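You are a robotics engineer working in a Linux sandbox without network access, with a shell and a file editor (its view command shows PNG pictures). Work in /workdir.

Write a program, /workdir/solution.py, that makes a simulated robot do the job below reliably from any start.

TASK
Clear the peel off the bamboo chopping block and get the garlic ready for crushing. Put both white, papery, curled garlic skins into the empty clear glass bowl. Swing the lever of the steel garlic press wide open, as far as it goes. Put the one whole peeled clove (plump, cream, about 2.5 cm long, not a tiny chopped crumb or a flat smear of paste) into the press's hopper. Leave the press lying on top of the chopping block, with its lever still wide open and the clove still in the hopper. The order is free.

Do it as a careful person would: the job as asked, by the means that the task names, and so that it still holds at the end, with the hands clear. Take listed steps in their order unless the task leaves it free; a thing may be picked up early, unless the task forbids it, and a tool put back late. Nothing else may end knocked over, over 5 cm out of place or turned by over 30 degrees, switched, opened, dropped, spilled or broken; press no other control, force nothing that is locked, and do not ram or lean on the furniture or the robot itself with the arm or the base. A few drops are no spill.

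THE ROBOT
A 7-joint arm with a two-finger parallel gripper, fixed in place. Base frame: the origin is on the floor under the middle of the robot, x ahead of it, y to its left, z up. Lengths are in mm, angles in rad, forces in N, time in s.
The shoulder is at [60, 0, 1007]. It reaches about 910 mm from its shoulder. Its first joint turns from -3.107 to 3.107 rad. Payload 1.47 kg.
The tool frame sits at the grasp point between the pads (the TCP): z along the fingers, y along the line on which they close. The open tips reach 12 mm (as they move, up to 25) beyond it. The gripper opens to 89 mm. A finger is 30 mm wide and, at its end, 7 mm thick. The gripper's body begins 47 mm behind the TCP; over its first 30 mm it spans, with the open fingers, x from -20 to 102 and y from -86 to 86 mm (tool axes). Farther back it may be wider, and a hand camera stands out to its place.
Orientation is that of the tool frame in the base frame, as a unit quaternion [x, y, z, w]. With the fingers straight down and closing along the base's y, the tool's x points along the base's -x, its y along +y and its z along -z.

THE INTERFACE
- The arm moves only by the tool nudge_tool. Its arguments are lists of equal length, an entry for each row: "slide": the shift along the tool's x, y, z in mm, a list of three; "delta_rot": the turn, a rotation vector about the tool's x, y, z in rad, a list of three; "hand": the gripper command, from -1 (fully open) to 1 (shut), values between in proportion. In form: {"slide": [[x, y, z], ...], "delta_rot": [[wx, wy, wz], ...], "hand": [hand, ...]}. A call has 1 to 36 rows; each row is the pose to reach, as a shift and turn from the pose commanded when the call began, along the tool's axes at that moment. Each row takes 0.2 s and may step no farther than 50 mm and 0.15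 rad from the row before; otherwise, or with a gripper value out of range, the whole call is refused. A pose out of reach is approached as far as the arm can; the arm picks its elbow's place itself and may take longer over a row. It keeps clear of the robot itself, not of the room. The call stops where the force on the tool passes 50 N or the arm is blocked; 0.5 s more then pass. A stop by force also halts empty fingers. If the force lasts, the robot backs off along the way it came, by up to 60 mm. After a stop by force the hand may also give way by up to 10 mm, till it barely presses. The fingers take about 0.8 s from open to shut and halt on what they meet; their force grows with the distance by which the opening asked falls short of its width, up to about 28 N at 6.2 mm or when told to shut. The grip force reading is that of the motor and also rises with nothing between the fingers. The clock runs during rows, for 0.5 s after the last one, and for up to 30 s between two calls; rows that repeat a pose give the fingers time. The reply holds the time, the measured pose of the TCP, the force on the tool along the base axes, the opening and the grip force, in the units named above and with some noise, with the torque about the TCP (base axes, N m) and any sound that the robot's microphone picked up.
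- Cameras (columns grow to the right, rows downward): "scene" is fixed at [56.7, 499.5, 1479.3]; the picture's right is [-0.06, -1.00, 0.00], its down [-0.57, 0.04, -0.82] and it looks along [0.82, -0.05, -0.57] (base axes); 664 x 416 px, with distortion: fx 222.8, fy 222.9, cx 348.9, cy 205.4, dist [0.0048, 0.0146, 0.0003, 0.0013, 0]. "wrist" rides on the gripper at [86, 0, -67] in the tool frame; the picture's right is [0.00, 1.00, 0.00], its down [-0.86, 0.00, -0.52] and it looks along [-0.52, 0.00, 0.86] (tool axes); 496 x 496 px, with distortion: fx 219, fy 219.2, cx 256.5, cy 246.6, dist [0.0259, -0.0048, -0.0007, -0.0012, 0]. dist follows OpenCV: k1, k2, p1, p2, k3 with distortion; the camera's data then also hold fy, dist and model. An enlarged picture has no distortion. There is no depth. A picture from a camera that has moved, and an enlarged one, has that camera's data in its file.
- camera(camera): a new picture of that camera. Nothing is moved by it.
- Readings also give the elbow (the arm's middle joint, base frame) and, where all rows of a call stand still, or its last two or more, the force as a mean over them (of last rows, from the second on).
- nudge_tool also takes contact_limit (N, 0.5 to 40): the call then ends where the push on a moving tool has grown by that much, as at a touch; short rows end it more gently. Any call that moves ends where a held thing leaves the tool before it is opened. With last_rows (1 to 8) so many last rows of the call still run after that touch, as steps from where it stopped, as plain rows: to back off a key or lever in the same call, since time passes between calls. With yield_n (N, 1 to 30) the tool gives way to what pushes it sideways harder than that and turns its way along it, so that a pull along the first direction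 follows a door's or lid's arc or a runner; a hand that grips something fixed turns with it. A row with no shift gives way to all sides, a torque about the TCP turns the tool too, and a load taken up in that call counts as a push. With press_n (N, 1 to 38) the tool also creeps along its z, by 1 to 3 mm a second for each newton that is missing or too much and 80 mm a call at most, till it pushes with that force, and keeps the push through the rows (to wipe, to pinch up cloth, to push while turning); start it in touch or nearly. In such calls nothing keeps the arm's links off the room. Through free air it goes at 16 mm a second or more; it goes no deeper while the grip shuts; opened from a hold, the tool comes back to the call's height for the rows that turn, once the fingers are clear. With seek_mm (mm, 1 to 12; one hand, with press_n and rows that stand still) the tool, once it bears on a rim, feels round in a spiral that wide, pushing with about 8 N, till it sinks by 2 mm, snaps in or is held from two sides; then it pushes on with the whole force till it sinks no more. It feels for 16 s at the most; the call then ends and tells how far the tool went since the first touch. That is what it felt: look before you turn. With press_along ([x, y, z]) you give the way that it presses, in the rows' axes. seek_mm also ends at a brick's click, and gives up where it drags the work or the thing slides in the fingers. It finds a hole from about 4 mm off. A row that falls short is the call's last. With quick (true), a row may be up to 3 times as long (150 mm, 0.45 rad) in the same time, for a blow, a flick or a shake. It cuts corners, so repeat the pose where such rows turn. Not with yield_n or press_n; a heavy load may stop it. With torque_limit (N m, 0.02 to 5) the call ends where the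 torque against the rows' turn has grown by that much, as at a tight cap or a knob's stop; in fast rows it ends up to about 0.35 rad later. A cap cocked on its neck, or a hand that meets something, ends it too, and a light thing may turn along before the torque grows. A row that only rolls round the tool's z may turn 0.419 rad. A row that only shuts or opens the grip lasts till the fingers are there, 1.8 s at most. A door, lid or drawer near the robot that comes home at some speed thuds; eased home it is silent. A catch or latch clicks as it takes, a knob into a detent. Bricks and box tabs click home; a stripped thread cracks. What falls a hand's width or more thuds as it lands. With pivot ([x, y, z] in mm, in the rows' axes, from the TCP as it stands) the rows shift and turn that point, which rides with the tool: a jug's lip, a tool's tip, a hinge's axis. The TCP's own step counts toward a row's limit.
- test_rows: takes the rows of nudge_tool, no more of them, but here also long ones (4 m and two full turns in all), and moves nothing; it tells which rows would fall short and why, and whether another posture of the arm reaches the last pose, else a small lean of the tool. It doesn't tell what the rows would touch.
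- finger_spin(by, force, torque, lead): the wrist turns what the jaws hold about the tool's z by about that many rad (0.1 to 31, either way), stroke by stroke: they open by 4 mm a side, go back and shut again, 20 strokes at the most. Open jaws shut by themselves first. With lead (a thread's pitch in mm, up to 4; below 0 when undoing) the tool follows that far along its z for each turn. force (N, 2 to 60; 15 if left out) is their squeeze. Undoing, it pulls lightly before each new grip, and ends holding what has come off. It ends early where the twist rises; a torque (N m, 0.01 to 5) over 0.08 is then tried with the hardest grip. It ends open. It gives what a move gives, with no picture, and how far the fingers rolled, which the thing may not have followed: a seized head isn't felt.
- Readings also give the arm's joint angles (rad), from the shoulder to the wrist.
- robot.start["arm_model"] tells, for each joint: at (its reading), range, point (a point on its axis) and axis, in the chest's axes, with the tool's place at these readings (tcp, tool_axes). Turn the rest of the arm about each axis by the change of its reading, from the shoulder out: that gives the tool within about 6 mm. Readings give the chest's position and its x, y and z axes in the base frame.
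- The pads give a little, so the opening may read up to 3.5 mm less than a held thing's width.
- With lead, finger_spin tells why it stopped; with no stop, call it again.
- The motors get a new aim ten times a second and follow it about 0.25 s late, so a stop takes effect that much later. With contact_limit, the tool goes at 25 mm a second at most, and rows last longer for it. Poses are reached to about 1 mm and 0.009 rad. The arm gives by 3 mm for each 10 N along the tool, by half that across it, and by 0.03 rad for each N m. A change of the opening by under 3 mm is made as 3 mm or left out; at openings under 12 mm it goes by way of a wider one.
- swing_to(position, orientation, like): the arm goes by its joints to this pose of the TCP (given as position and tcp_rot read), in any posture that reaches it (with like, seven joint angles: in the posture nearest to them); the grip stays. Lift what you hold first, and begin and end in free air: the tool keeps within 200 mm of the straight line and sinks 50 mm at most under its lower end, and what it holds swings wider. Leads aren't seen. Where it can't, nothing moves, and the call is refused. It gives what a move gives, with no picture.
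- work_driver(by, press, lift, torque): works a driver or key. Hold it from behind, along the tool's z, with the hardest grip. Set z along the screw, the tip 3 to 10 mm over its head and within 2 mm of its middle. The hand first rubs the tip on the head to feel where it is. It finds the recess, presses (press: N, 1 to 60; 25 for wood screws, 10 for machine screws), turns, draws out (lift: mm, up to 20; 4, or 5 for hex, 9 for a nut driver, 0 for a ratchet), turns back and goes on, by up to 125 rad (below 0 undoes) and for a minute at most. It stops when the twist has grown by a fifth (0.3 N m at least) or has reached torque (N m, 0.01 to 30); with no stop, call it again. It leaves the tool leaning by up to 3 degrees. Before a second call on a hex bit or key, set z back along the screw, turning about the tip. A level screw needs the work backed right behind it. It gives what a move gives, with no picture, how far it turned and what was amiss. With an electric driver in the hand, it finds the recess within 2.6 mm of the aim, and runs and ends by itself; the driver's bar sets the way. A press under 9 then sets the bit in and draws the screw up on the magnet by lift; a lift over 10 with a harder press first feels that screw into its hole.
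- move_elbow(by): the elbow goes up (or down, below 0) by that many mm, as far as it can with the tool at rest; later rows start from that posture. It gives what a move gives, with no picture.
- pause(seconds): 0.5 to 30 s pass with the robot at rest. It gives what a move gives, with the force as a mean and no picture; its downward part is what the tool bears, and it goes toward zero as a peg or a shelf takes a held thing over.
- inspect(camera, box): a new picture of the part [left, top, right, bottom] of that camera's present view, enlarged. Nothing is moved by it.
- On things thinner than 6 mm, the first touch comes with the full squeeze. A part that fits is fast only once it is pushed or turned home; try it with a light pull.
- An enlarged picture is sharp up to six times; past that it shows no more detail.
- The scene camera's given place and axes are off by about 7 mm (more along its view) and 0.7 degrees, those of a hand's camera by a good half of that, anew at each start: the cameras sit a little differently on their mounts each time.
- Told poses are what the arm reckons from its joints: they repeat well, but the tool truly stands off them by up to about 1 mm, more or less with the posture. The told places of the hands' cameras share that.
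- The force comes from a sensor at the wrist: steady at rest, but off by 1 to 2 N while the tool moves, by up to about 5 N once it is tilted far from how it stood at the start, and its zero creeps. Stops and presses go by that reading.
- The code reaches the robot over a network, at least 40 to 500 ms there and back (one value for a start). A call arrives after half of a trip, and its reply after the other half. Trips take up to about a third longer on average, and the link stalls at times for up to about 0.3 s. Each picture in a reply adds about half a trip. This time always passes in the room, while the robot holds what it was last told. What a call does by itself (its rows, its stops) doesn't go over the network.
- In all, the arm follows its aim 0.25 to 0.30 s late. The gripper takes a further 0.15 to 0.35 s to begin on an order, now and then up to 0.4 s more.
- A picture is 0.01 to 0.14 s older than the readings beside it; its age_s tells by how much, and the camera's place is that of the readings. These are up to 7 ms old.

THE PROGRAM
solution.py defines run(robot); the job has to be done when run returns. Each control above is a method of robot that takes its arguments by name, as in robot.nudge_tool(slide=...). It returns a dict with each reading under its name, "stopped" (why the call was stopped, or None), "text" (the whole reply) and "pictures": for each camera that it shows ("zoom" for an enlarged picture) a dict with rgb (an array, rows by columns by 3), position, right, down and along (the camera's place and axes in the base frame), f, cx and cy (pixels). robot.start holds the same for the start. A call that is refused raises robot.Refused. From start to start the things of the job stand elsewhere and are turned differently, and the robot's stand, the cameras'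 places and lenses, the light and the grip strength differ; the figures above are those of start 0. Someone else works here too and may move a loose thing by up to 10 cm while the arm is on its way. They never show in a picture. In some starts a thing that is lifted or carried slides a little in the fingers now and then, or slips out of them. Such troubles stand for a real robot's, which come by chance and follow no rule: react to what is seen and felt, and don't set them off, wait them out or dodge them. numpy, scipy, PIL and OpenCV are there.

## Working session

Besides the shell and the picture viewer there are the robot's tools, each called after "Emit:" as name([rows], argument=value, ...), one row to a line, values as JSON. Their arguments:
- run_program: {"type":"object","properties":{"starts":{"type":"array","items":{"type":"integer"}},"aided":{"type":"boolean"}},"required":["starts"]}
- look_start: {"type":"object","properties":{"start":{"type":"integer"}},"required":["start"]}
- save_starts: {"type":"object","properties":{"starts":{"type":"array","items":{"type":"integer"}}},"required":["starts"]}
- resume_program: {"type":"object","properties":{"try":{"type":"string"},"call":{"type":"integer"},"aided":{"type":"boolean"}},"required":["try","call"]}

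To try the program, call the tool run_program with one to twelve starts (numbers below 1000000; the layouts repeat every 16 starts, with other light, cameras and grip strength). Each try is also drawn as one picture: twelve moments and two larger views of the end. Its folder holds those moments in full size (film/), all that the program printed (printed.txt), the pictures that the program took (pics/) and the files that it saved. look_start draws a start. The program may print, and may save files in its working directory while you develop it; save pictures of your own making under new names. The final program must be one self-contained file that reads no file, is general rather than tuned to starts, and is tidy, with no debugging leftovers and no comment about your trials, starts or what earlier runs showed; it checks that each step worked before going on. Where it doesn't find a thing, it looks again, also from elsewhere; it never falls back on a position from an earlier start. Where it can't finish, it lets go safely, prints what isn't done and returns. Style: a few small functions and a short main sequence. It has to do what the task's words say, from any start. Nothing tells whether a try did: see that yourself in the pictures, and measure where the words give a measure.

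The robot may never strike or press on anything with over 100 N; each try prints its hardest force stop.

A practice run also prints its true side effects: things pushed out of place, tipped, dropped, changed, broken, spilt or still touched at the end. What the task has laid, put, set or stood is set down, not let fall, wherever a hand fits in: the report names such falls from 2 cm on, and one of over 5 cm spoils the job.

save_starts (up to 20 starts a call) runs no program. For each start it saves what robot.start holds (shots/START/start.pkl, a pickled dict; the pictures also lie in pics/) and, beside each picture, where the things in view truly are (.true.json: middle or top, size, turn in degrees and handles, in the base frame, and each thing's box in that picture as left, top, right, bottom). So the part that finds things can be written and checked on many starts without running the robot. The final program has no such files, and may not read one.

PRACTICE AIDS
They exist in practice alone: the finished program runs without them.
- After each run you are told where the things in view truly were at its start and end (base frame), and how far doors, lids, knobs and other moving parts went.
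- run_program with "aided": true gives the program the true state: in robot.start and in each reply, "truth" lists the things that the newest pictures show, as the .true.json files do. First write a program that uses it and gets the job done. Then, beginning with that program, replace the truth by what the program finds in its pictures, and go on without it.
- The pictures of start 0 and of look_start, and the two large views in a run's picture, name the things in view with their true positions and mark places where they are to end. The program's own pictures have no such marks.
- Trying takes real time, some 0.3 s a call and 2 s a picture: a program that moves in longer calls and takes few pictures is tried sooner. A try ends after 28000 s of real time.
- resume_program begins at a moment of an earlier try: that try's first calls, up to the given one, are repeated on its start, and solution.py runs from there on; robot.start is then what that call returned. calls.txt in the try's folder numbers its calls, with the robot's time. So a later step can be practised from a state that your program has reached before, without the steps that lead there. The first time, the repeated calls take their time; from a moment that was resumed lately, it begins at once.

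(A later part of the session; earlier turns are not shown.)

```bash
cd /workdir; cat > dev/arm.py <<'E'
import numpy as np, cv2, pickle, time
from scipy.spatial.transform import Rotation

UP = np.array([0.0, 0.0, 1.0])
FULL_OPEN = 89.0
TIP = 25.0
WRIST_BACK, WRIST_SIDE, ARM_REACH = 272.0, 76.0, 636.0

def heading(a):
    return np.stack([np.cos(a), np.sin(a), np.zeros_like(a)], -1)

def wrap(a):
    return (a + np.pi) % (2 * np.pi) - np.pi

def pose_at(tips, yaw, pitch=0.0):
    return np.r_[tips, yaw, pitch * heading(yaw)[:2]]

def tool_axes(pose):
    lean = Rotation.from_rotvec([pose[5], -pose[4], 0])
    return (lean * Rotation.from_euler("ZY", [pose[3], np.pi])).as_matrix()

class Arm:
    def __init__(self, robot):
        self.robot, self.state, self.jaws = robot, robot.start, FULL_OPEN
        self.shoulder = np.array(robot.start["chest position"]) + robot.start["arm_model"]["point"][0]

    @property
    def tcp(self):
        return np.array(self.state["position"], float)

    @property
    def axes(self):
        return Rotation.from_quat(self.state["tcp_rot"]).as_matrix()

    @property
    def pose(self):
        _, y, z = self.axes.T
        lean = z[:2] / np.sinc(np.arccos(np.clip(-z[2], -1, 1)) / np.pi)
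        y = Rotation.from_rotvec([-lean[1], lean[0], 0]).apply(y)
        guess = self.bearing(self.tcp) + np.pi - self.state["joint angles"][6]
        return np.r_[self.tcp + TIP * z, guess + wrap(np.arctan2(-y[0], y[1]) - guess), lean]

    def bearing(self, p):
        return np.arctan2(p[..., 1] - self.shoulder[1], p[..., 0] - self.shoulder[0])

    def easy_yaw(self, p, yaw, period=2*np.pi):
        mid = self.bearing(p) + np.pi
        return mid + (yaw - mid + period / 2) % period - period / 2

    def stretch(self, tips, along):
        wrist = tips - WRIST_BACK * along - self.shoulder
        axial = np.sum(wrist * along, -1)
        return np.hypot(axial, np.sqrt(np.sum(wrist ** 2, -1) - axial ** 2) - WRIST_SIDE)

    def in_reach(self, pose):
        pose = pose.copy()
        for _ in range(40):
            if self.stretch(pose[:3], tool_axes(pose)[:, 2]) <= ARM_REACH:
                break
            pose[4:] += 0.02 * heading(self.bearing(pose))[:2]
        return pose

    def nudge(self, slide, turn, **limits):
        hand = [float(1 - 2 * self.jaws / FULL_OPEN)] * len(slide)
        self.state = self.robot.nudge_tool(slide=np.array(slide).tolist(), delta_rot=np.array(turn).tolist(), hand=hand, **limits)

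    def follow(self, poses, step=40.0, turn=0.13, **limits):
        path = [self.pose]
        for q in poses:
            d = q - path[-1]
            n = int(np.ceil(max(np.linalg.norm(d[:3]) / step, (abs(d[3]) + np.hypot(*d[4:])) / turn, 1)))
            path += list(np.linspace(path[-1], q, n + 1)[1:])
        for k in range(1, len(path), 36):
            rows, tcp, axes = path[k:k + 36], self.tcp, self.axes
            self.nudge([(q[:3] - TIP * tool_axes(q)[:, 2] - tcp) @ axes for q in rows],
                       [Rotation.from_matrix(axes.T @ tool_axes(q)).as_rotvec() for q in rows], **limits)
            miss = self.pose - rows[-1]
            if self.state["stopped"] or np.linalg.norm(miss[:3]) > 5 or np.linalg.norm(miss[3:]) > 0.03:
                print('   STOP',str(self.state['stopped'])[:150],miss.round(2))
                return False
        return True

    def move(self, tips, yaw=None, pitch=0.0, **how):
        return self.follow([self.in_reach(pose_at(tips, self.pose[3] if yaw is None else yaw, pitch))], **how)

    def shift(self, by, **how):
        return self.follow([self.in_reach(self.pose + np.r_[by, 0, 0, 0])], **how)

    def set_jaws(self, opening, rows=3):
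        self.jaws = opening
        self.nudge(np.zeros((rows, 3)), np.zeros((rows, 3)))
        return self.state["opening"]
def T(d,name): return [t for t in d['truth'] if t['name']==name]
def show(a,tag=''):
    l=a.state; print(tag,l['time_s'],a.pose[:3].round(1),np.degrees(a.pose[3:]).round(1),'F',l['ft_force'],'o',l['opening'],l['gripper_force'],'q',np.round(l['joint angles'],1))
E
cat > dev/aided.py <<'E'
TRUTH={}
SHOTS=[]
def snap(arm,tag,p=None,half=None):
    robot=arm.robot
    if p is None:
        r=robot.camera(camera='wrist'); pic=r['pictures']['wrist']
    else:
        c=robot.start['pictures']['wrist']
        R0=Rotation.from_quat(robot.start['tcp_rot']).as_matrix(); M=arm.axes@R0.T
        d=np.array(p)-(arm.tcp+M@(c['position']-robot.start['position'])); z=d@M@c['along']
        x=c['cx']+c['f']*(d@M@c['right'])/z; y=c['cy']+c['f']*(d@M@c['down'])/z; h=min(247,max(42,half*c['f']/z))
        x=np.clip(x,h,496-h); y=np.clip(y,h,496-h)
        r=robot.inspect(camera='wrist',box=[int(x-h),int(y-h),int(x+h),int(y+h)]); pic=r['pictures']['zoom']
    SHOTS.append(dict(tag=tag,pic=pic,truth=r['truth'],state={k:v for k,v in arm.state.items() if k not in('truth','pictures')}))
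    for n in set(t['name'] for t in r['truth']):
        if n in ('garlic skin','crumb of garlic','garlic paste'):
            if len(T(r,n))>=len(TRUTH.get(n,[])): TRUTH[n]=T(r,n)
        else: TRUTH[n]=T(r,n)
    return r
def cam_to(arm,c,yaw,pitch=0.):
    q=pose_at([0,0,0],yaw,pitch)
    arm.move(np.array(c,float)-tool_axes(q)@[86,0,-92],yaw,pitch)
def over(arm,p,h,side=0):
    p=np.array(p,float); yaw=arm.bearing(p)+np.pi+side
    cam_to(arm,p+[0,0,h],yaw,-0.54)
def st(arm,tag='st'):
    r=snap(arm,tag)
    for t in T(r,'garlic press'): print('  press',t['centre'],t['yaw'],t['tilt'],t['foot_top_z'],end='')
    for t in T(r,'garlic press lever'): print('  lever',t['now'],t['pivot'],end='')
    for t in T(r,'peeled garlic clove'): print('  clove',t['centre'],t['yaw'],t['tilt'],end='')
    print(); return r
RG=120; T0=np.radians(64)
def swing(piv,psi,n=28,end=141):
    out=[]
    for a in np.radians(np.linspace(0,end,n+1)):
        q=pose_at([0,0,0],psi,a-T0)
        q[:3]=piv+(heading(psi)*np.cos(a)+UP*np.sin(a))*RG+tool_axes(q)[:,2]*11
        out.append(q)
    return out
def segdist(P,A,B):
    t=np.clip(np.sum((P-A)*(B-A),-1)/np.sum((B-A)**2,-1),0,1)
    return np.linalg.norm(A+t[...,None]*(B-A)-P,axis=-1)
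def plan(arm,blk,clove,debris,bowl):
    X,Y,A=[v.ravel() for v in np.meshgrid(np.arange(-140,141,10),np.arange(-190,191,10),np.radians(np.arange(0,360,5)))]
    P=np.c_[blk[0]+X,blk[1]+Y,0*X]; U=heading(A); E=P+183*U; z0=lambda p:np.r_[p[:2],0]
    m=[]
    for Q in (P,E): m+=[175-np.abs(Q[:,0]-blk[0])-40,225-np.abs(Q[:,1]-blk[1])-40]
    for d,r in debris: m.append(segdist(z0(d),P,E)-r-22)
    m.append(segdist(z0(clove),P,E)-55); m.append(segdist(z0(clove),P,P-140*U)-90)
    m.append(segdist(z0(bowl),P,P+300*U)-70-40)
    piv=P+[0,0,blk[2]+36]
    for a in (0,np.radians(141)):
        along=U*np.sin(a-T0)-UP*np.cos(a-T0)
        m.append(ARM_REACH-arm.stretch(piv+(U*np.cos(a)+UP*np.sin(a))*RG+11*along,along))
    rel=np.abs(wrap(A-arm.bearing(P)))
    m.append((np.radians(45)-np.abs(rel-np.pi/2))*150)
    m=np.array(m); sc=-np.sum(np.exp(-m/12),0); k=np.argmax(sc)
    print('plan',(piv[k]-blk).round(),np.degrees(A[k]).round(),'rel',np.degrees(rel[k]).round(),m[:4,k].min().round(),m[4:-6,k].min(initial=99).round(),m[-6:,k].round())
    return piv[k],arm.easy_yaw(P[k],A[k])
def pick(arm,t,h,yaw=None):
    c=np.array(t['centre'])
    arm.jaws=89
    over(arm,c,220); r=snap(arm,'top '+t['name'],c,70)
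    t=min(T(r,t['name']),key=lambda x:np.linalg.norm(x['centre']-c)); 
    if np.linalg.norm(t['centre']-c)>3: print('MOVED',t['name'],c,t['centre'])
    c=np.array(t['centre'])
    if yaw is None: yaw=arm.easy_yaw(c,np.radians(t['yaw']),np.pi)
    g=np.r_[c[:2],t['foot_top_z'][0]+h]
    arm.jaws=40
    arm.move(g+[0,0,40],yaw); r=snap(arm,'hover '+t['name'])
    t=min(T(r,t['name']),key=lambda x:np.linalg.norm(x['centre']-c)); 
    if np.linalg.norm(t['centre']-c)>3: print('MOVED late',t['name'],c,t['centre'])
    arm.shift([0,0,-40],step=10,contact_limit=5)
    arm.set_jaws(0); show(arm,'grip')
    arm.shift([0,0,45],step=15); snap(arm,'held '+t['name'],arm.pose[:3],40); print('  lifted',arm.state['opening'])
    return g
def run(robot):
    arm=Arm(robot)
    try: job(arm)
    finally: pickle.dump(SHOTS,open('shots.pkl','wb'))
def job(arm):
    for c,yaw,pit in [([430,-220,1330],np.pi,-0.54),([430,220,1330],np.pi,-0.54),([500,30,1280],np.pi/2,0),([500,-30,1280],1.5*np.pi,0)]:
        cam_to(arm,c,yaw,pit); snap(arm,'survey')
    blk=np.array(TRUTH['chopping block top'][0]['top']); bowl=np.array(TRUTH['glass scraps bowl'][0]['centre'])
    over(arm,blk-[30,0,0],340); snap(arm,'block',blk,240)
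    debris=[(np.array(t['centre']),max(t['size'][:2])/2 if 'size' in t else 18) for t in TRUTH['crumb of garlic']+TRUTH['garlic paste']]
    over(arm,bowl,260); snap(arm,'bowl',bowl,130)
    for t in list(TRUTH['garlic skin']):
        g=pick(arm,t,2)
        b=np.r_[bowl[:2],g[2]+45]; yaw=arm.easy_yaw(b,arm.pose[3],np.pi)
        arm.move(b,yaw,step=25); snap(arm,'overbowl'); b[2]=888+4
        arm.move(b,yaw,step=8,contact_limit=4); show(arm,'bowl')
        arm.set_jaws(38); arm.move(b+[0,0,120],yaw)
    arm.jaws=89
    over(arm,bowl,260); r=snap(arm,'bowl',bowl,130); print([t['centre'] for t in T(r,'garlic skin')],T(r,'glass scraps bowl')[0]['centre']-bowl)
    c=np.array(TRUTH['garlic press'][0]['centre'])
    over(arm,c,260); snap(arm,'press',c,130)
    cam_to(arm,c+[0,0,230]-heading(arm.bearing(c)+np.pi)*110,arm.bearing(c)+np.pi); snap(arm,'press',c,130)
    pr=TRUTH['garlic press'][0]; psi0=np.radians(pr['yaw']); c=np.array(pr['centre'])
    g=c-heading(psi0)*57; g[2]=880+6
    yaw=arm.easy_yaw(g,psi0,np.pi)
    piv,psi=plan(arm,blk,np.array(TRUTH['peeled garlic clove'][0]['centre']),debris,bowl)
    arm.jaws=52
    arm.move(g+[0,0,90],yaw); st(arm,'hover press'); arm.move(g,step=10,contact_limit=6); arm.set_jaws(0); show(arm,'press')
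    arm.move(g+[0,0,75],step=15); st(arm)
    q=piv+heading(psi)*31+[0,0,-30]; y2=arm.easy_yaw(q,yaw+psi-psi0)
    arm.move(q+[0,0,32],y2,step=20,turn=0.08); st(arm)
    arm.move(q-[0,0,4],step=5,contact_limit=4); arm.set_jaws(55)
    arm.move(q+[0,0,130]); r=st(arm,'placed')
    piv=np.array(TRUTH['garlic press lever'][0]['pivot'])
    arc=swing(piv,psi)
    arm.jaws=45
    arm.follow([arc[0]+[0,0,100,0,0,0]]); st(arm,'prelever')
    arm.follow([arc[0]+[0,0,25,0,0,0]]); arm.follow([arc[0]],step=8,contact_limit=5); show(arm,'lever')
    arm.robot.camera(camera='scene')
    arm.set_jaws(0); show(arm)
    for k in range(1,29,14):
        arm.follow(arc[k:k+14]); show(arm); st(arm,'swing')
    arm.robot.camera(camera='scene')
    arm.set_jaws(45); st(arm,'released')
    arm.shift(-arm.axes[:,2]*75)
    arm.shift([0,0,110])
    hop=piv+heading(psi)*25; y3=arm.easy_yaw(hop,psi+np.pi)
    arm.move(hop+[0,0,200],y3); arm.jaws=89
    cam_to(arm,hop+[0,0,200]+heading(psi)*110,y3); r=snap(arm,'open',hop+heading(psi)*20,100); st(arm,'open')
    hop=np.array(TRUTH['garlic press hopper'][0]['top']); psi=np.radians(TRUTH['garlic press'][0]['yaw'])
    arm.shift([0,0,80])
    t=TRUTH['peeled garlic clove'][0]; c=np.array(t['centre'])
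    ys=[arm.easy_yaw(c,np.radians(t['yaw'])+k*np.pi) for k in (0,1)]
    yaw=max(ys,key=lambda y:np.linalg.norm(c-86*heading(y)-(piv-80*heading(psi))))
    arm.move(c+[0,0,200],arm.bearing(c)+np.pi)
    cam_to(arm,c+[0,0,300],arm.bearing(c)+np.pi,-0.54); snap(arm,'top clove',c,70)
    arm.jaws=36
    arm.move(c+[0,0,180],yaw); g=np.r_[c[:2],923+3]
    arm.move(g+[0,0,40]); snap(arm,'hover clove'); arm.shift([0,0,-40],step=10,contact_limit=5); arm.set_jaws(0); show(arm,'clove')
    arm.shift([0,0,60],step=15); snap(arm,'held clove',arm.pose[:3],40)
    arm.shift([0,0,100]); y3=arm.easy_yaw(hop,psi+np.pi)
    arm.move(np.r_[hop[:2],923+165]+heading(psi)*30,y3,step=25)
    arm.move(np.r_[hop[:2],923+70]+heading(psi)*30,y3,step=25); snap(arm,'nearhop',hop+[0,0,25],50); st(arm)
    arm.move(np.r_[hop[:2],923+45],step=10,contact_limit=3); snap(arm,'overhop',hop+[0,0,25],50)
    arm.move(np.r_[hop[:2],923+15],step=3,contact_limit=2); show(arm,'hop'); st(arm)
    arm.shift([0,0,1.5]); arm.set_jaws(30); st(arm)
    arm.shift(heading(psi)*15+[0,0,40]); arm.jaws=89; arm.shift([0,0,80]); snap(arm,'end',hop,60); st(arm)
E
cat dev/arm.py dev/aided.py > solution.py
```

```text
(no output)
```

Emit:
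run_program(starts=[8], aided=true)

```text
start 8: the program ran to its end; ended at 173 s after 103 calls; force stops 0; side effects: clove was dropped, not set down; garlic press was dropped, not set down; garlic press lever was not taken as far as it goes; garlic press was let fall 9 cm into its place; picture: runs/007_start8/film.png
truly, at the start (base frame, mm): garlic skin middle [742.0, 164.0, 929.0], turned 16.0 degrees; glass scraps bowl middle [770.0, -50.0, 913.0], turned -90.0 degrees; garlic skin middle [754.0, 128.0, 931.0], turned 110.0 degrees; garlic press lever middle [600.0, -207.0, 916.0], turned to -0.0 degrees (shut 0.0, open 140.0); peeled garlic clove middle [668.0, 274.0, 930.0], turned -90.0 degrees; garlic press hopper top [600.0, -149.0, 885.0], turned -90.0 degrees; garlic press middle [600.0, -212.0, 901.0], turned -90.0 degrees; chopping block top top [668.0, 274.0, 923.0], turned -90.0 degrees
truly, at the end (base frame, mm): garlic skin middle [743.0, 165.0, 929.0], turned 17.0 degrees; glass scraps bowl middle [770.0, -50.0, 913.0], turned -90.0 degrees; garlic skin middle [773.0, -52.0, 893.0], turned 119.0 degrees; garlic press lever middle [642.0, -15.0, 913.0], turned to -0.0 degrees (shut 0.0, open 140.0); peeled garlic clove middle [650.0, 250.0, 928.0], turned -135.0 degrees; garlic press hopper top [629.0, 32.0, 957.0], turned -77.0 degrees; garlic press middle [643.0, -24.0, 926.0], turned -77.0 degrees; chopping block top top [668.0, 274.0, 923.0], turned -90.0 degrees; crumb of garlic middle [528.0, 193.0, 925.0], turned -90.0 degrees; garlic paste middle [522.0, 213.0, 925.0]; garlic paste middle [539.0, 251.0, 925.0]; bamboo chopping block middle [668.0, 274.0, 901.0], turned -90.0 degrees; crumb of garlic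 middle [566.0, 298.0, 926.0], turned -90.0 degrees; garlic paste middle [510.0, 281.0, 924.0]; crumb of garlic middle [565.0, 333.0, 927.0], turned -90.0 degrees; silicone spatula middle [895.0, -170.0, 886.0], turned 91.0 degrees
truly, parts that move: garlic press lever turns from 0 (shut) to 140 (open) degrees: -0 at the start, -0 to -0 on the way, -0 at the end; top utensil unit drawer slides from 0 (shut) to 475 (open) mm: 0 at the start, 0 to 0 on the way, 0 at the end
by as much as was asked; the commanded pose now lies on the row's line, as far along as the tool got [ 0.17  0.11  4.1   0.01 -0.    0.01]
  press [612.0, 182.0, 944.0] 100.0 0 [923.0, 965.0]  lever -0.0 [628.0, 95.0, 959.0]  clove [668.0, 274.0, 930.0] -90.0 0
  press [612.0, 182.0, 944.0] 100.0 0 [923.0, 965.0]  lever -0.0 [628.0, 95.0, 959.0]  clove [668.0, 274.0, 930.0] -90.0 0
lever 114.9 [609.2 203.1 953.3] [100.4  10.9 -62.7] F [-0.4, -1.9, -0.2] o 44.9 0.1 q [ 0.6  0.9  0.3  1.  -1.1  2.   2.2]
 116.9 [609.2 203.3 953.1] [100.4  10.9 -62.7] F [-0.4, -1.8, -0.3] o 20.9 23.3 q [ 0.6  0.9  0.3  1.  -1.1  2.   2.2]
 120.3 [ 619.7  137.  1062.3] [100.1  -1.    6.3] F [-0.1, 0.9, -1.5] o 20.9 22.4 q [-0.2  0.4  0.5  1.2 -0.1  1.5  1.7]
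  press [620.0, 138.0, 1037.0] 100.0 71 [940.0, 1134.0]  lever 0.0 [627.0, 95.0, 959.0]  clove [668.0, 274.0, 930.0] -90.0 0
 124.0 [ 642.3   12.2 1032.2] [ 99.7 -12.8  76.1] F [0.0, 1.5, -2.9] o 20.9 23.0 q [-0.7  1.   0.7  1.   0.7  1.8  1.2]
  press [639.0, 35.0, 1026.0] -81.0 142 [951.0, 1101.0]  lever 0.0 [629.0, 95.0, 960.0]  clove [668.0, 274.0, 930.0] -90.0 0
  press [643.0, -24.0, 927.0] -77.0 166 [882.0, 971.0]  lever -0.0 [625.0, 64.0, 933.0]  clove [668.0, 274.0, 930.0] -90.0 0
  press [643.0, -24.0, 927.0] -77.0 166 [882.0, 971.0]  lever -0.0 [625.0, 64.0, 933.0]  clove [668.0, 274.0, 930.0] -90.0 0
clove 154.2 [667.9 274.5 926.3] [ 2.697e+02 -1.000e-01  1.000e-01] F [0.2, -0.4, -0.3] o 16.7 22.8 q [ 0.   0.9  0.8  1.  -0.6  1.5 -0.9]
   STOP stopped in row 5: the held thing left the tool; the commanded pose is now the measured one [ 2.5570e+01  2.1699e+02 -2.5000e+00  2.3300e+00  1.4000e-01  7.0000e-02]
  press [643.0, -24.0, 927.0] -77.0 166 [882.0, 971.0]  lever -0.0 [625.0, 64.0, 933.0]  clove [650.0, 250.0, 928.0] -135.0 129
   STOP stopped in row 3: the force on the tool changed by as much as was asked; the commanded pose now lies on the row's line, as far along as the tool got [-0.2  0.1 27.2 -0.   0.  -0. ]
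hop 167.4 [629.8  32.1 965.2] [103.1   0.   -0. ] F [-0.4, -0.6, 0.9] o 0.0 18.5 q [-0.3  0.4  0.4  1.5 -0.2  1.3  1.5]
  press [643.0, -24.0, 927.0] -77.0 166 [882.0, 971.0]  lever -0.0 [624.0, 63.0, 933.0]  clove [650.0, 250.0, 928.0] -135.0 129
  press [643.0, -24.0, 926.0] -77.0 166 [882.0, 971.0]  lever -0.0 [624.0, 63.0, 933.0]  clove [650.0, 250.0, 928.0] -135.0 129
  press [643.0, -24.0, 926.0] -77.0 166 [882.0, 971.0]  lever -0.0 [624.0, 63.0, 933.0]  clove [650.0, 250.0, 928.0] -135.0 129
```

```bash
cd /workdir; cut -c1-200 runs/007_start8/printed.txt | head -20
```

```text
   STOP stopped in row 4: the force on the tool changed by as much as was asked; the commanded pose now lies on the row's line, as far along as the tool got [ 0.4 -0.1  4.9 -0.   0.   0. ]
grip 36.4 [742.5 165.  934. ] [196.    7.1   1.9] F [0.6, 0.0, 4.9] o 0.0 16.4 q [-0.1  0.8  0.6  1.  -0.5  1.3  0.2]
   STOP stopped in row 3: the held thing left the tool; the commanded pose is now the measured one [-8.000e-01 -1.800e-01 -1.812e+01  0.000e+00 -1.000e-02  0.000e+00]
  lifted 0.0
bowl 44.0 [770.8 -50.6 891.8] [196.    4.8  -0.3] F [-0.2, -0.2, 0.5] o 0.0 16.6 q [-0.3  1.   0.5  0.8 -0.4  1.3 -0.2]
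grip 59.2 [754.9 126.9 925.7] [109.8   7.8   1.5] F [-1.1, 0.1, 3.3] o 13.2 23.4 q [-0.   0.8  0.4  1.  -0.3  1.2  1.5]
  lifted 13.2
bowl 67.1 [771.2 -50.  891. ] [109.7   4.8  -0.3] F [-0.1, -0.3, 0.1] o 13.2 22.8 q [-0.2  0.9  0.3  0.9 -0.3  1.3  1.3]
[[743.0, 165.0, 929.0], [773.0, -52.0, 893.0]] [0. 0. 0.]
plan [ -40. -180.   36.] 100.0 rel 91.0 5.0 10.0 [ 16.  94.  92.  24.  18. 116.]
  press [600.0, -212.0, 901.0] -90.0 0 [880.0, 922.0]  lever -0.0 [600.0, -124.0, 916.0]  clove [668.0, 274.0, 930.0] -90.0 0
press 86.4 [ 600.1 -154.4  885.4] [89.9 -0.3 -0.2] F [0.0, -0.5, 0.3] o 34.1 22.9 q [-0.6  0.4  0.4  1.7 -0.2  1.1  1.4]
  press [600.0, -213.0, 976.0] -90.0 0 [955.0, 998.0]  lever -0.0 [600.0, -125.0, 992.0]  clove [668.0, 274.0, 930.0] -90.0 0
  press [612.0, 182.0, 972.0] 100.0 3 [946.0, 999.0]  lever -0.0 [627.0, 97.0, 993.0]  clove [668.0, 274.0, 930.0] -90.0 0
   STOP stopped in row 8: the force on the tool changed by as much as was asked; the commanded pose now lies on the row's line, as far along as the tool got [ 0.17  0.11  4.1   0.01 -0.    0.01]
  press [612.0, 182.0, 944.0] 100.0 0 [923.0, 965.0]  lever -0.0 [628.0, 95.0, 959.0]  clove [668.0, 274.0, 930.0] -90.0 0
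  press [612.0, 182.0, 944.0] 100.0 0 [923.0, 965.0]  lever -0.0 [628.0, 95.0, 959.0]  clove [668.0, 274.0, 930.0] -90.0 0
lever 114.9 [609.2 203.1 953.3] [100.4  10.9 -62.7] F [-0.4, -1.9, -0.2] o 44.9 0.1 q [ 0.6  0.9  0.3  1.  -1.1  2.   2.2]
 116.9 [609.2 203.3 953.1] [100.4  10.9 -62.7] F [-0.4, -1.8, -0.3] o 20.9 23.3 q [ 0.6  0.9  0.3  1.  -1.1  2.   2.2]
 120.3 [ 619.7  137.  1062.3] [100.1  -1.    6.3] F [-0.1, 0.9, -1.5] o 20.9 22.4 q [-0.2  0.4  0.5  1.2 -0.1  1.5  1.7]
```

```bash
cd /workdir; cat > tmp/prof.py <<'E'
import pickle,cv2,numpy as np
def proj(c,P):
    d=np.asarray(P)-c['position']; z=d@c['along']
    return np.stack([c['cx']+c['f']*(d@c['right'])/z,c['cy']+c['f']*(d@c['down'])/z],-1)
piv=np.array([364,-218,880.]); yaw=np.radians(-88.5); U=np.array([np.cos(yaw),np.sin(yaw),0]); V=np.array([-U[1],U[0],0])
out=[]
for k,t in [(2,17),(2,9),(3,10)]:
    tr,c=pickle.load(open(f'runs/005_start4/p{k}.pkl','rb'))
    S=7
    s,h=np.meshgrid(np.arange(-20,200,1/S),np.arange(52,-6,-1/S))
    P=piv+s[...,None]*U+t*V+h[...,None]*np.array([0,0,1.])
    m=proj(c,P).astype(np.float32)
    im=cv2.remap(c['rgb'][...,::-1],m[...,0],m[...,1],cv2.INTER_CUBIC)
    for x in range(-20,200,10): cv2.line(im,((x+20)*S,0),((x+20)*S,58*S),(0,255,0) if x else (0,0,255),1); cv2.putText(im,str(x),((x+20)*S+2,12),0,0.4,(0,255,255))
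    for y in range(0,52,10): cv2.line(im,(0,(52-y)*S),(220*S,(52-y)*S),(0,255,0) if y else (0,0,255),1)
    out.append(im)
cv2.imwrite('tmp/g.png',np.vstack(out))
E
python3 tmp/prof.py
cat > dev/shots.py <<'E'
import sys,pickle,cv2,numpy as np
S=pickle.load(open(sys.argv[1]+'/shots.pkl','rb')); keys=sys.argv[3:]; cols=int(sys.argv[2])
ims=[]
for i,s in enumerate(S):
    if any(k in s['tag'] or k==str(i) for k in keys):
        im=cv2.resize(s['pic']['rgb'][...,::-1],(400,400),interpolation=cv2.INTER_AREA); cv2.putText(im,f"{i} {s['tag']}",(5,15),0,0.5,(0,255,255)); ims.append(im)
while len(ims)%cols: ims.append(np.zeros_like(ims[0]))
cv2.imwrite('tmp/m.png',np.vstack([np.hstack(ims[i:i+cols]) for i in range(0,len(ims),cols)]))
E
python3 dev/shots.py runs/007_start8 4 block bowl skin clove
```

```text
(no output)
```

View /workdir/tmp/g.png

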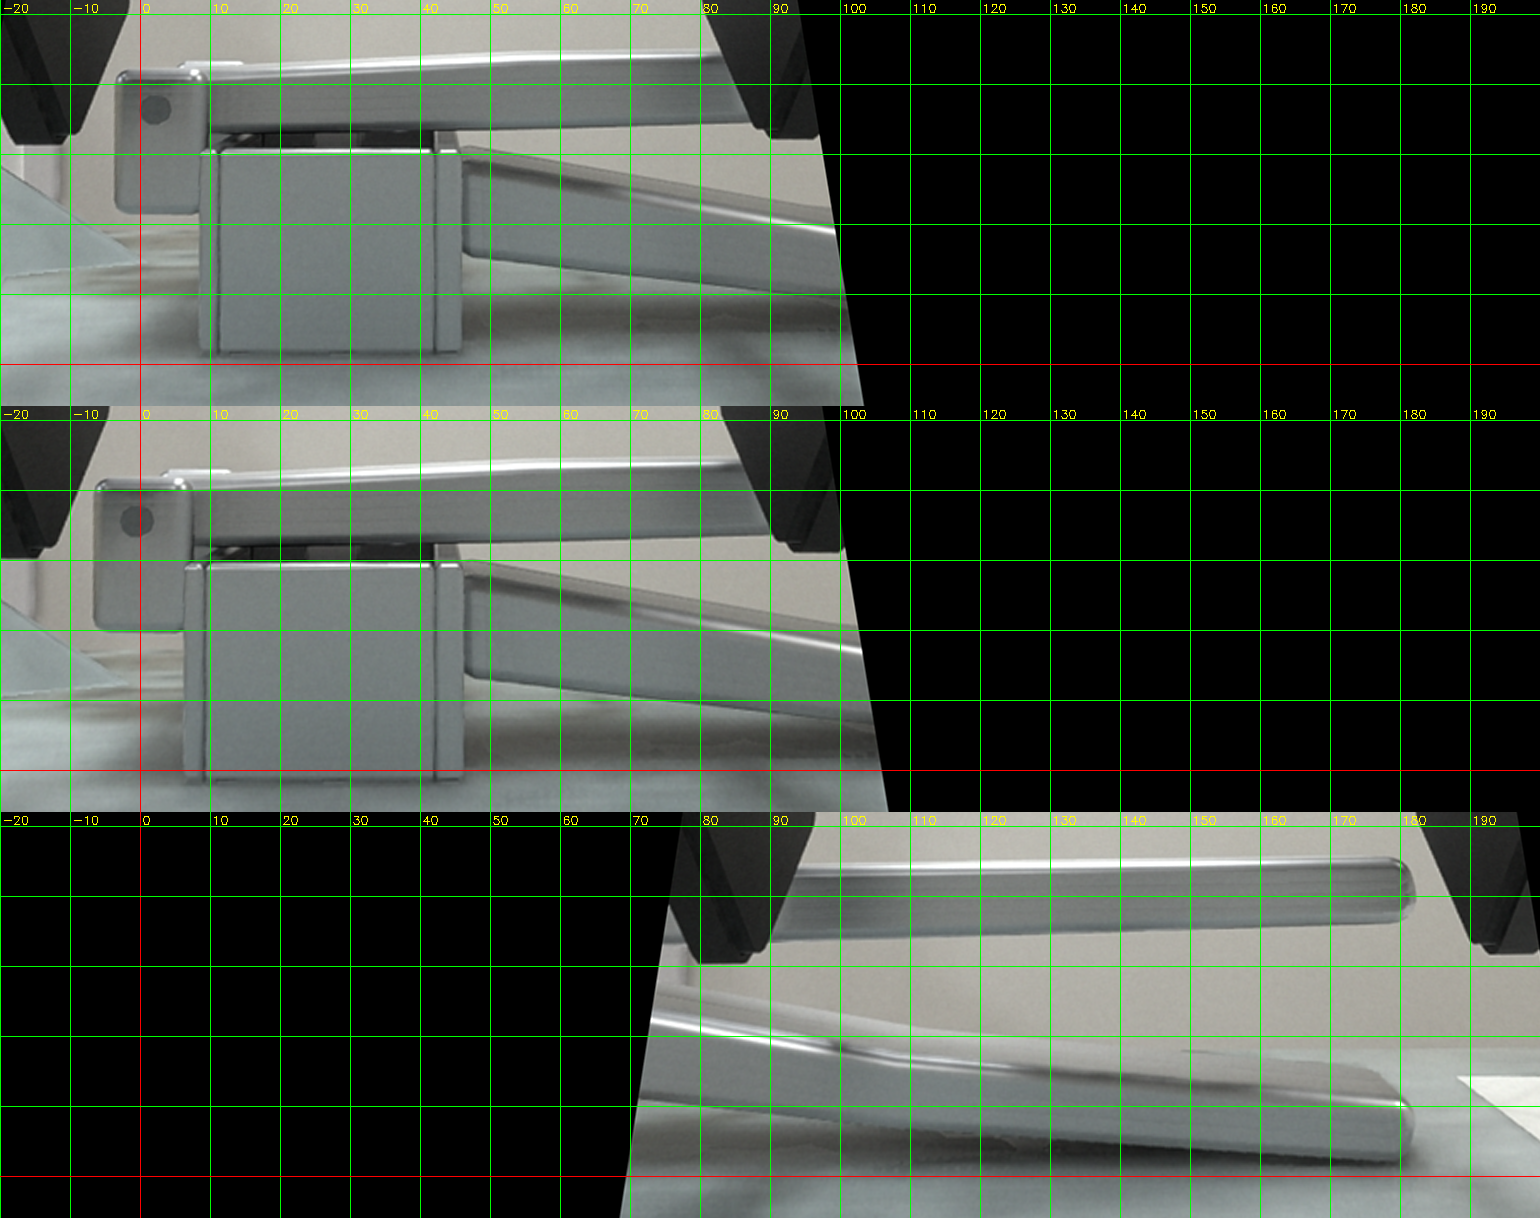

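View /workdir/tmp/m.png

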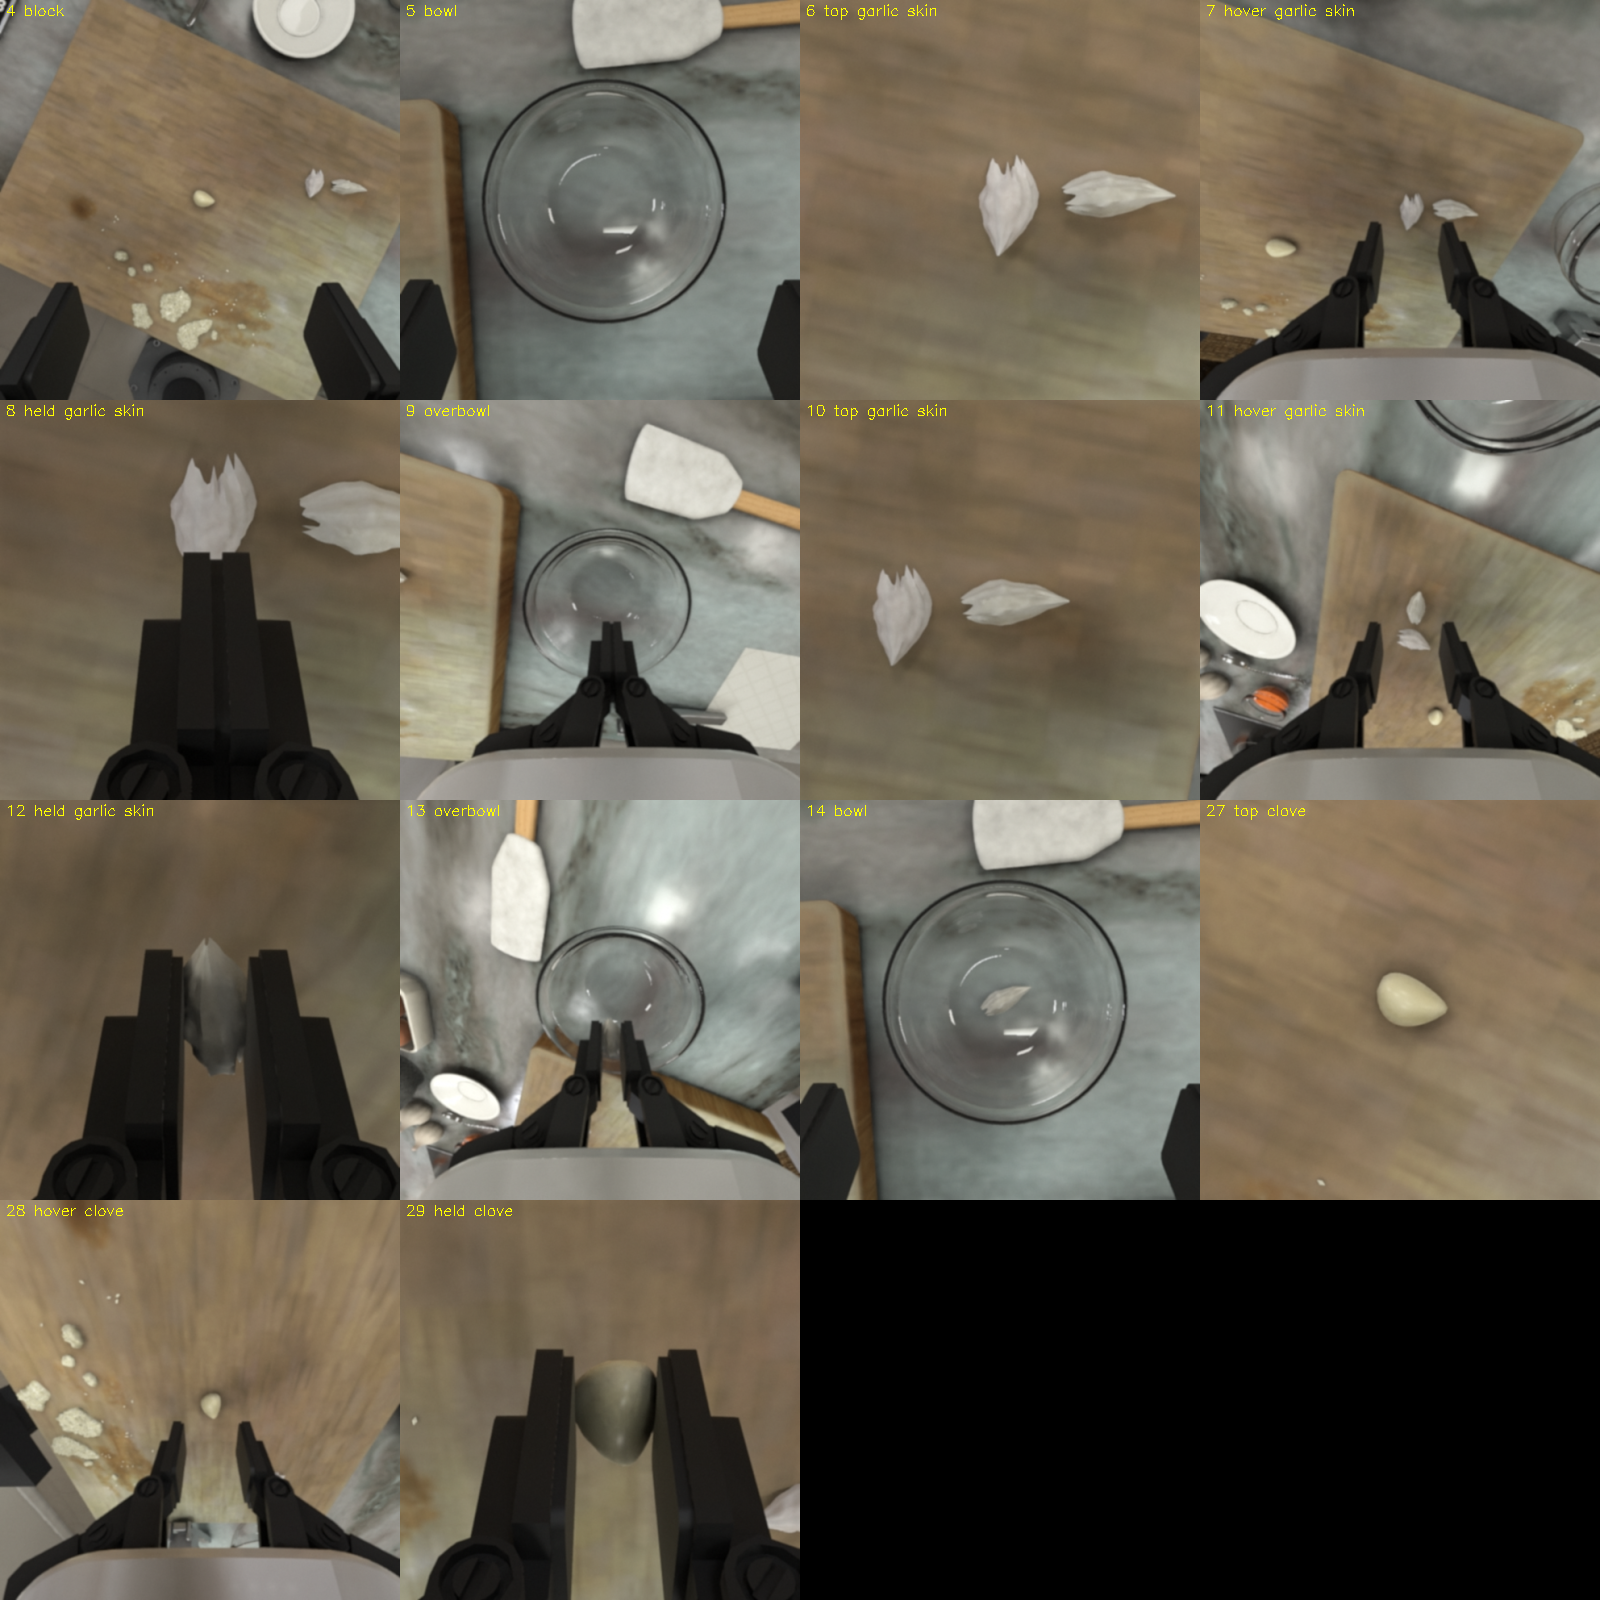

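```bash
cd /workdir; python3 - <<'E'
s=open('dev/aided.py').read()
s=s.replace("RG=120; T0=np.radians(64)","RG=125; T0=np.radians(67)")
s=s.replace("q[:3]=piv+(heading(psi)*np.cos(a)+UP*np.sin(a))*RG+tool_axes(q)[:,2]*11","q[:3]=piv+(heading(psi)*np.cos(a+0.035)+UP*np.sin(a+0.035))*RG")
s=s.replace("*RG+11*along,along","*RG,along")
s=s.replace("segdist(z0(bowl),P,P+300*U)","segdist(z0(bowl),P-200*U,P+300*U)")
s=s.replace("P,P-140*U)-90","P,P-140*U)-110")
s=s.replace("arm.shift([0,0,45],step=15); snap(arm,'held '","arm.shift([0,0,30],step=15); snap(arm,'held '").replace("g[2]+45]; yaw","g[2]+30]; yaw")
s=s.replace("    arm.robot.camera(camera='scene')\n","")
i=s.index("    yaw=max(ys"); j=s.index("    arm.move(np.r_[hop[:2],923+15]")
s=s[:i]+'''    y3=arm.easy_yaw(hop,psi+np.pi); yaw=min(ys,key=lambda y:abs(y-y3))
    arm.move(c+[0,0,200],arm.bearing(c)+np.pi)
    cam_to(arm,c+[0,0,300],arm.bearing(c)+np.pi,-0.54); r=snap(arm,'top clove',c,70); c=np.array(T(r,t['name'])[0]['centre'])
    arm.jaws=36
    arm.move(c+[0,0,180],yaw); g=np.r_[c[:2],923+1.5]
    arm.move(g+[0,0,40]); r=snap(arm,'hover clove')
    if np.linalg.norm(T(r,t['name'])[0]['centre']-c)>3: print('MOVED late clove')
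    arm.shift([0,0,-40],step=10,contact_limit=5); arm.set_jaws(0); show(arm,'clove')
    arm.shift([0,0,15],step=10); snap(arm,'held clove',arm.pose[:3],40)
    arm.move(np.r_[c[:2],923+36],y3,step=15)
    arm.move(np.r_[hop[:2],923+38]+heading(psi)*30,y3,step=15); snap(arm,'nearhop',hop+[0,0,25],50); st(arm)
    arm.move(np.r_[hop[:2],923+38],step=10,contact_limit=3); snap(arm,'overhop',hop+[0,0,25],50)
'''+s[j:]
open('dev/aided.py','w').write(s)
s=open('dev/arm.py').read()
s=s.replace("str(self.state['stopped'])[:150],miss.round(2)","str(self.state['stopped'])[11:48],miss[:3].round(1)")
open('dev/arm.py','w').write(s)
E
cat >> dev/aided.py <<'E'
_run=run
def run(robot):
    import contextlib,io
    with open('log.txt','w') as f, contextlib.redirect_stdout(f):
        try: _run(robot)
        except Exception:
            import traceback; traceback.print_exc(file=f)
E
cat dev/arm.py dev/aided.py > solution.py
```

```text
(no output)
```

Emit:
run_program(starts=[8,1], aided=true)

```text
start 8: the program ran to its end; ended at 170 s after 100 calls; force stops 1, the hardest at 50 N; side effects: none; picture: runs/008_start8/film.png
truly, at the start (base frame, mm): garlic skin middle [742.0, 164.0, 929.0], turned 16.0 degrees; glass scraps bowl middle [770.0, -50.0, 913.0], turned -90.0 degrees; garlic skin middle [754.0, 128.0, 931.0], turned 110.0 degrees; garlic press lever middle [600.0, -207.0, 916.0], turned to -0.0 degrees (shut 0.0, open 140.0); peeled garlic clove middle [668.0, 274.0, 930.0], turned -90.0 degrees; garlic press hopper top [600.0, -149.0, 885.0], turned -90.0 degrees; garlic press middle [600.0, -212.0, 901.0], turned -90.0 degrees; chopping block top top [668.0, 274.0, 923.0], turned -90.0 degrees
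truly, at the end (base frame, mm): garlic skin middle [779.0, 173.0, 929.0], turned -68.0 degrees; glass scraps bowl middle [770.0, -50.0, 913.0], turned -90.0 degrees; garlic skin middle [772.0, -51.0, 893.0], turned 118.0 degrees; garlic press lever middle [628.0, 30.0, 1012.0], turned to 140.0 degrees (shut 0.0, open 140.0); peeled garlic clove middle [610.0, 120.0, 935.0], turned -33.0 degrees; garlic press hopper top [613.0, 117.0, 927.0], turned 100.0 degrees; garlic press middle [602.0, 179.0, 944.0], turned 100.0 degrees; chopping block top top [668.0, 274.0, 923.0], turned -90.0 degrees; crumb of garlic middle [552.0, 168.0, 925.0], turned -90.0 degrees; crumb of garlic middle [528.0, 193.0, 925.0], turned -90.0 degrees; garlic paste middle [522.0, 213.0, 925.0]; garlic paste middle [539.0, 251.0, 925.0]; bamboo chopping block middle [668.0, 274.0, 901.0], turned -90.0 degrees; garlic paste middle [510.0, 281.0, 924.0]; saucer middle [945.0, 265.0, 890.0], turned -90.0 degrees; silicone spatula middle [895.0, -170.0, 886.0], turned 91.0 degrees
truly, parts that move: garlic press lever turns from 0 (shut) to 140 (open) degrees: -0 at the start, -0 to 140 on the way, 140 at the end; top utensil unit drawer slides from 0 (shut) to 475 (open) mm: 0 at the start, 0 to 0 on the way, 0 at the end

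start 1: the program ran to its end; ended at 148 s after 99 calls; force stops 0; side effects: none; picture: runs/008_start1/film.png
truly, at the start (base frame, mm): garlic skin middle [523.0, 136.0, 929.0], turned 40.0 degrees; glass scraps bowl middle [603.0, -27.0, 913.0], turned 114.0 degrees; garlic skin middle [583.0, 365.0, 931.0], turned 172.0 degrees; garlic press lever middle [518.0, -187.0, 916.0], turned to -0.0 degrees (shut 0.0, open 140.0); peeled garlic clove middle [518.0, 324.0, 930.0], turned -90.0 degrees; garlic press hopper top [461.0, -195.0, 885.0], turned 8.0 degrees; garlic press middle [523.0, -187.0, 901.0], turned 8.0 degrees; chopping block top top [518.0, 324.0, 923.0], turned -90.0 degrees; kitchen paper sheet middle [490.0, -330.0, 880.0], its own corners [[379.0, -226.0, 880.0], [391.0, -445.0, 880.0], [601.0, -434.0, 880.0], [589.0, -215.0, 880.0]], 100% lying open
truly, at the end (base frame, mm): garlic skin middle [524.0, 134.0, 929.0], turned 50.0 degrees; glass scraps bowl middle [499.0, -2.0, 913.0], turned 123.0 degrees; garlic skin middle [604.0, -26.0, 888.0], turned -177.0 degrees; garlic press lever middle [458.0, 91.0, 1012.0], turned to 140.0 degrees (shut 0.0, open 140.0); peeled garlic clove middle [465.0, 177.0, 933.0], turned -94.0 degrees; garlic press hopper top [458.0, 180.0, 927.0], turned 90.0 degrees; garlic press middle [458.0, 243.0, 944.0], turned 90.0 degrees; chopping block top top [518.0, 324.0, 923.0], turned -90.0 degrees; crumb of garlic middle [402.0, 218.0, 925.0], turned -90.0 degrees; crumb of garlic middle [378.0, 243.0, 925.0], turned -90.0 degrees; garlic paste middle [372.0, 263.0, 925.0]; garlic paste middle [389.0, 302.0, 925.0]; crumb of garlic middle [416.0, 348.0, 926.0], turned -90.0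 degrees; garlic paste middle [360.0, 331.0, 924.0]; bamboo chopping block middle [518.0, 324.0, 901.0], turned -90.0 degrees; crumb of garlic middle [404.0, 364.0, 925.0], turned -90.0 degrees
truly, parts that move: garlic press lever turns from 0 (shut) to 140 (open) degrees: -0 at the start, -0 to 140 on the way, 140 at the end; dial turns from 0 (shut) to 355 (open) degrees: 0 at the start, 0 to 0 on the way, 0 at the end; second utensil unit drawer slides from 0 (shut) to 475 (open) mm: 0 at the start, 0 to 0 on the way, 0 at the end
```

```bash
cd /workdir; ls runs; tail -n 22 runs/008_start8/log.txt | cut -c1-170;  cut -c1-170 runs/009_start1/log.txt | grep -v "^  press"
```

```text
002_start4
003_start4
004_start4
005_start4
006_start8
007_start8
008_start1
008_start8
  press [600.0, -212.0, 901.0] -90.0 0 [880.0, 922.0]  lever -0.0 [600.0, -124.0, 916.0]  clove [668.0, 274.0, 930.0] -90.0 0
press 88.9 [ 599.9 -154.8  885.3] [90.2  0.  -0.2] F [-0.5, 0.1, 0.1] o 34.1 22.9 q [-0.6  0.4  0.4  1.7 -0.2  1.1  1.4]
  press [600.0, -213.0, 976.0] -90.0 0 [955.0, 998.0]  lever -0.0 [600.0, -125.0, 992.0]  clove [668.0, 274.0, 930.0] -90.0 0
  press [603.0, 182.0, 974.0] 100.0 2 [949.0, 998.0]  lever -0.0 [617.0, 96.0, 992.0]  clove [668.0, 274.0, 930.0] -90.0 0
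   STOP row 8: the force on the tool changed  [-0.1 -1.4  3.5]
  press [602.0, 181.0, 944.0] 100.0 0 [923.0, 965.0]  lever -0.0 [617.0, 94.0, 959.0]  clove [668.0, 274.0, 930.0] -90.0 0
  press [602.0, 181.0, 944.0] 100.0 0 [923.0, 965.0]  lever -0.0 [617.0, 94.0, 959.0]  clove [668.0, 274.0, 930.0] -90.0 0
lever 117.5 [595.8 217.  963.5] [100.1  11.6 -65.9] F [-0.8, -1.6, 0.1] o 44.9 0.1 q [ 0.7  0.9  0.3  1.  -1.1  2.1  2.2]
 119.3 [595.7 217.2 963.6] [100.2  11.7 -65.9] F [-1.1, -1.6, 0.1] o 20.9 23.1 q [ 0.7  0.9  0.3  1.  -1.1  2.1  2.2]
 122.8 [ 610.1  131.4 1078.3] [100.2  -0.7   3.7] F [-0.4, 0.3, -0.9] o 20.9 23.3 q [-0.2  0.4  0.6  1.2 -0.1  1.6  1.7]
  press [601.0, 179.0, 944.0] 100.0 0 [923.0, 965.0]  lever 69.8 [617.0, 93.0, 959.0]  clove [668.0, 274.0, 930.0] -90.0 0
 126.6 [ 633.9   -5.5 1035.7] [ 99.7 -12.4  72.6] F [0.7, 0.9, 0.3] o 20.9 23.0 q [-0.8  0.9  0.6  1.   0.7  1.9  1.2]
  press [602.0, 180.0, 944.0] 100.0 0 [923.0, 966.0]  lever 140.0 [617.0, 93.0, 959.0]  clove [668.0, 274.0, 930.0] -90.0 0
  press [602.0, 180.0, 944.0] 100.0 0 [923.0, 965.0]  lever 140.0 [617.0, 93.0, 959.0]  clove [668.0, 274.0, 930.0] -90.0 0
  press [602.0, 180.0, 944.0] 100.0 0 [923.0, 965.0]  lever 140.0 [617.0, 93.0, 959.0]  clove [668.0, 274.0, 930.0] -90.0 0
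clove 154.9 [667.5 273.3 925.3] [ 2.698e+02  1.000e-01 -1.000e-01] F [0.2, -0.2, 0.1] o 16.7 22.9 q [ 0.   0.9  0.8  1.  -0.6  1.5 -0.9]
  press [602.0, 180.0, 944.0] 100.0 0 [923.0, 965.0]  lever 140.0 [617.0, 93.0, 959.0]  clove [607.0, 147.0, 965.0] -80.0 0
   STOP row 5: the force on the tool changed  [ 0.3  0.7 15.1]
hop 163.9 [613.3 117.7 953.1] [ 2.798e+02 -4.000e-01 -1.000e-01] F [0.3, -0.5, 0.0] o 16.7 22.4 q [-0.6  0.5  1.   1.6 -0.5  1.3 -1.2]
  press [602.0, 179.0, 944.0] 100.0 0 [923.0, 965.0]  lever 140.0 [617.0, 93.0, 959.0]  clove [613.0, 118.0, 958.0] -80.0 0
  press [602.0, 179.0, 944.0] 100.0 0 [923.0, 965.0]  lever 140.0 [617.0, 92.0, 959.0]  clove [610.0, 120.0, 935.0] -33.0 0
  press [602.0, 179.0, 944.0] 100.0 0 [923.0, 965.0]  lever 140.0 [617.0, 92.0, 959.0]  clove [610.0, 120.0, 935.0] -33.0 0cut: runs/009_start1/log.txt: No such file or directory
```

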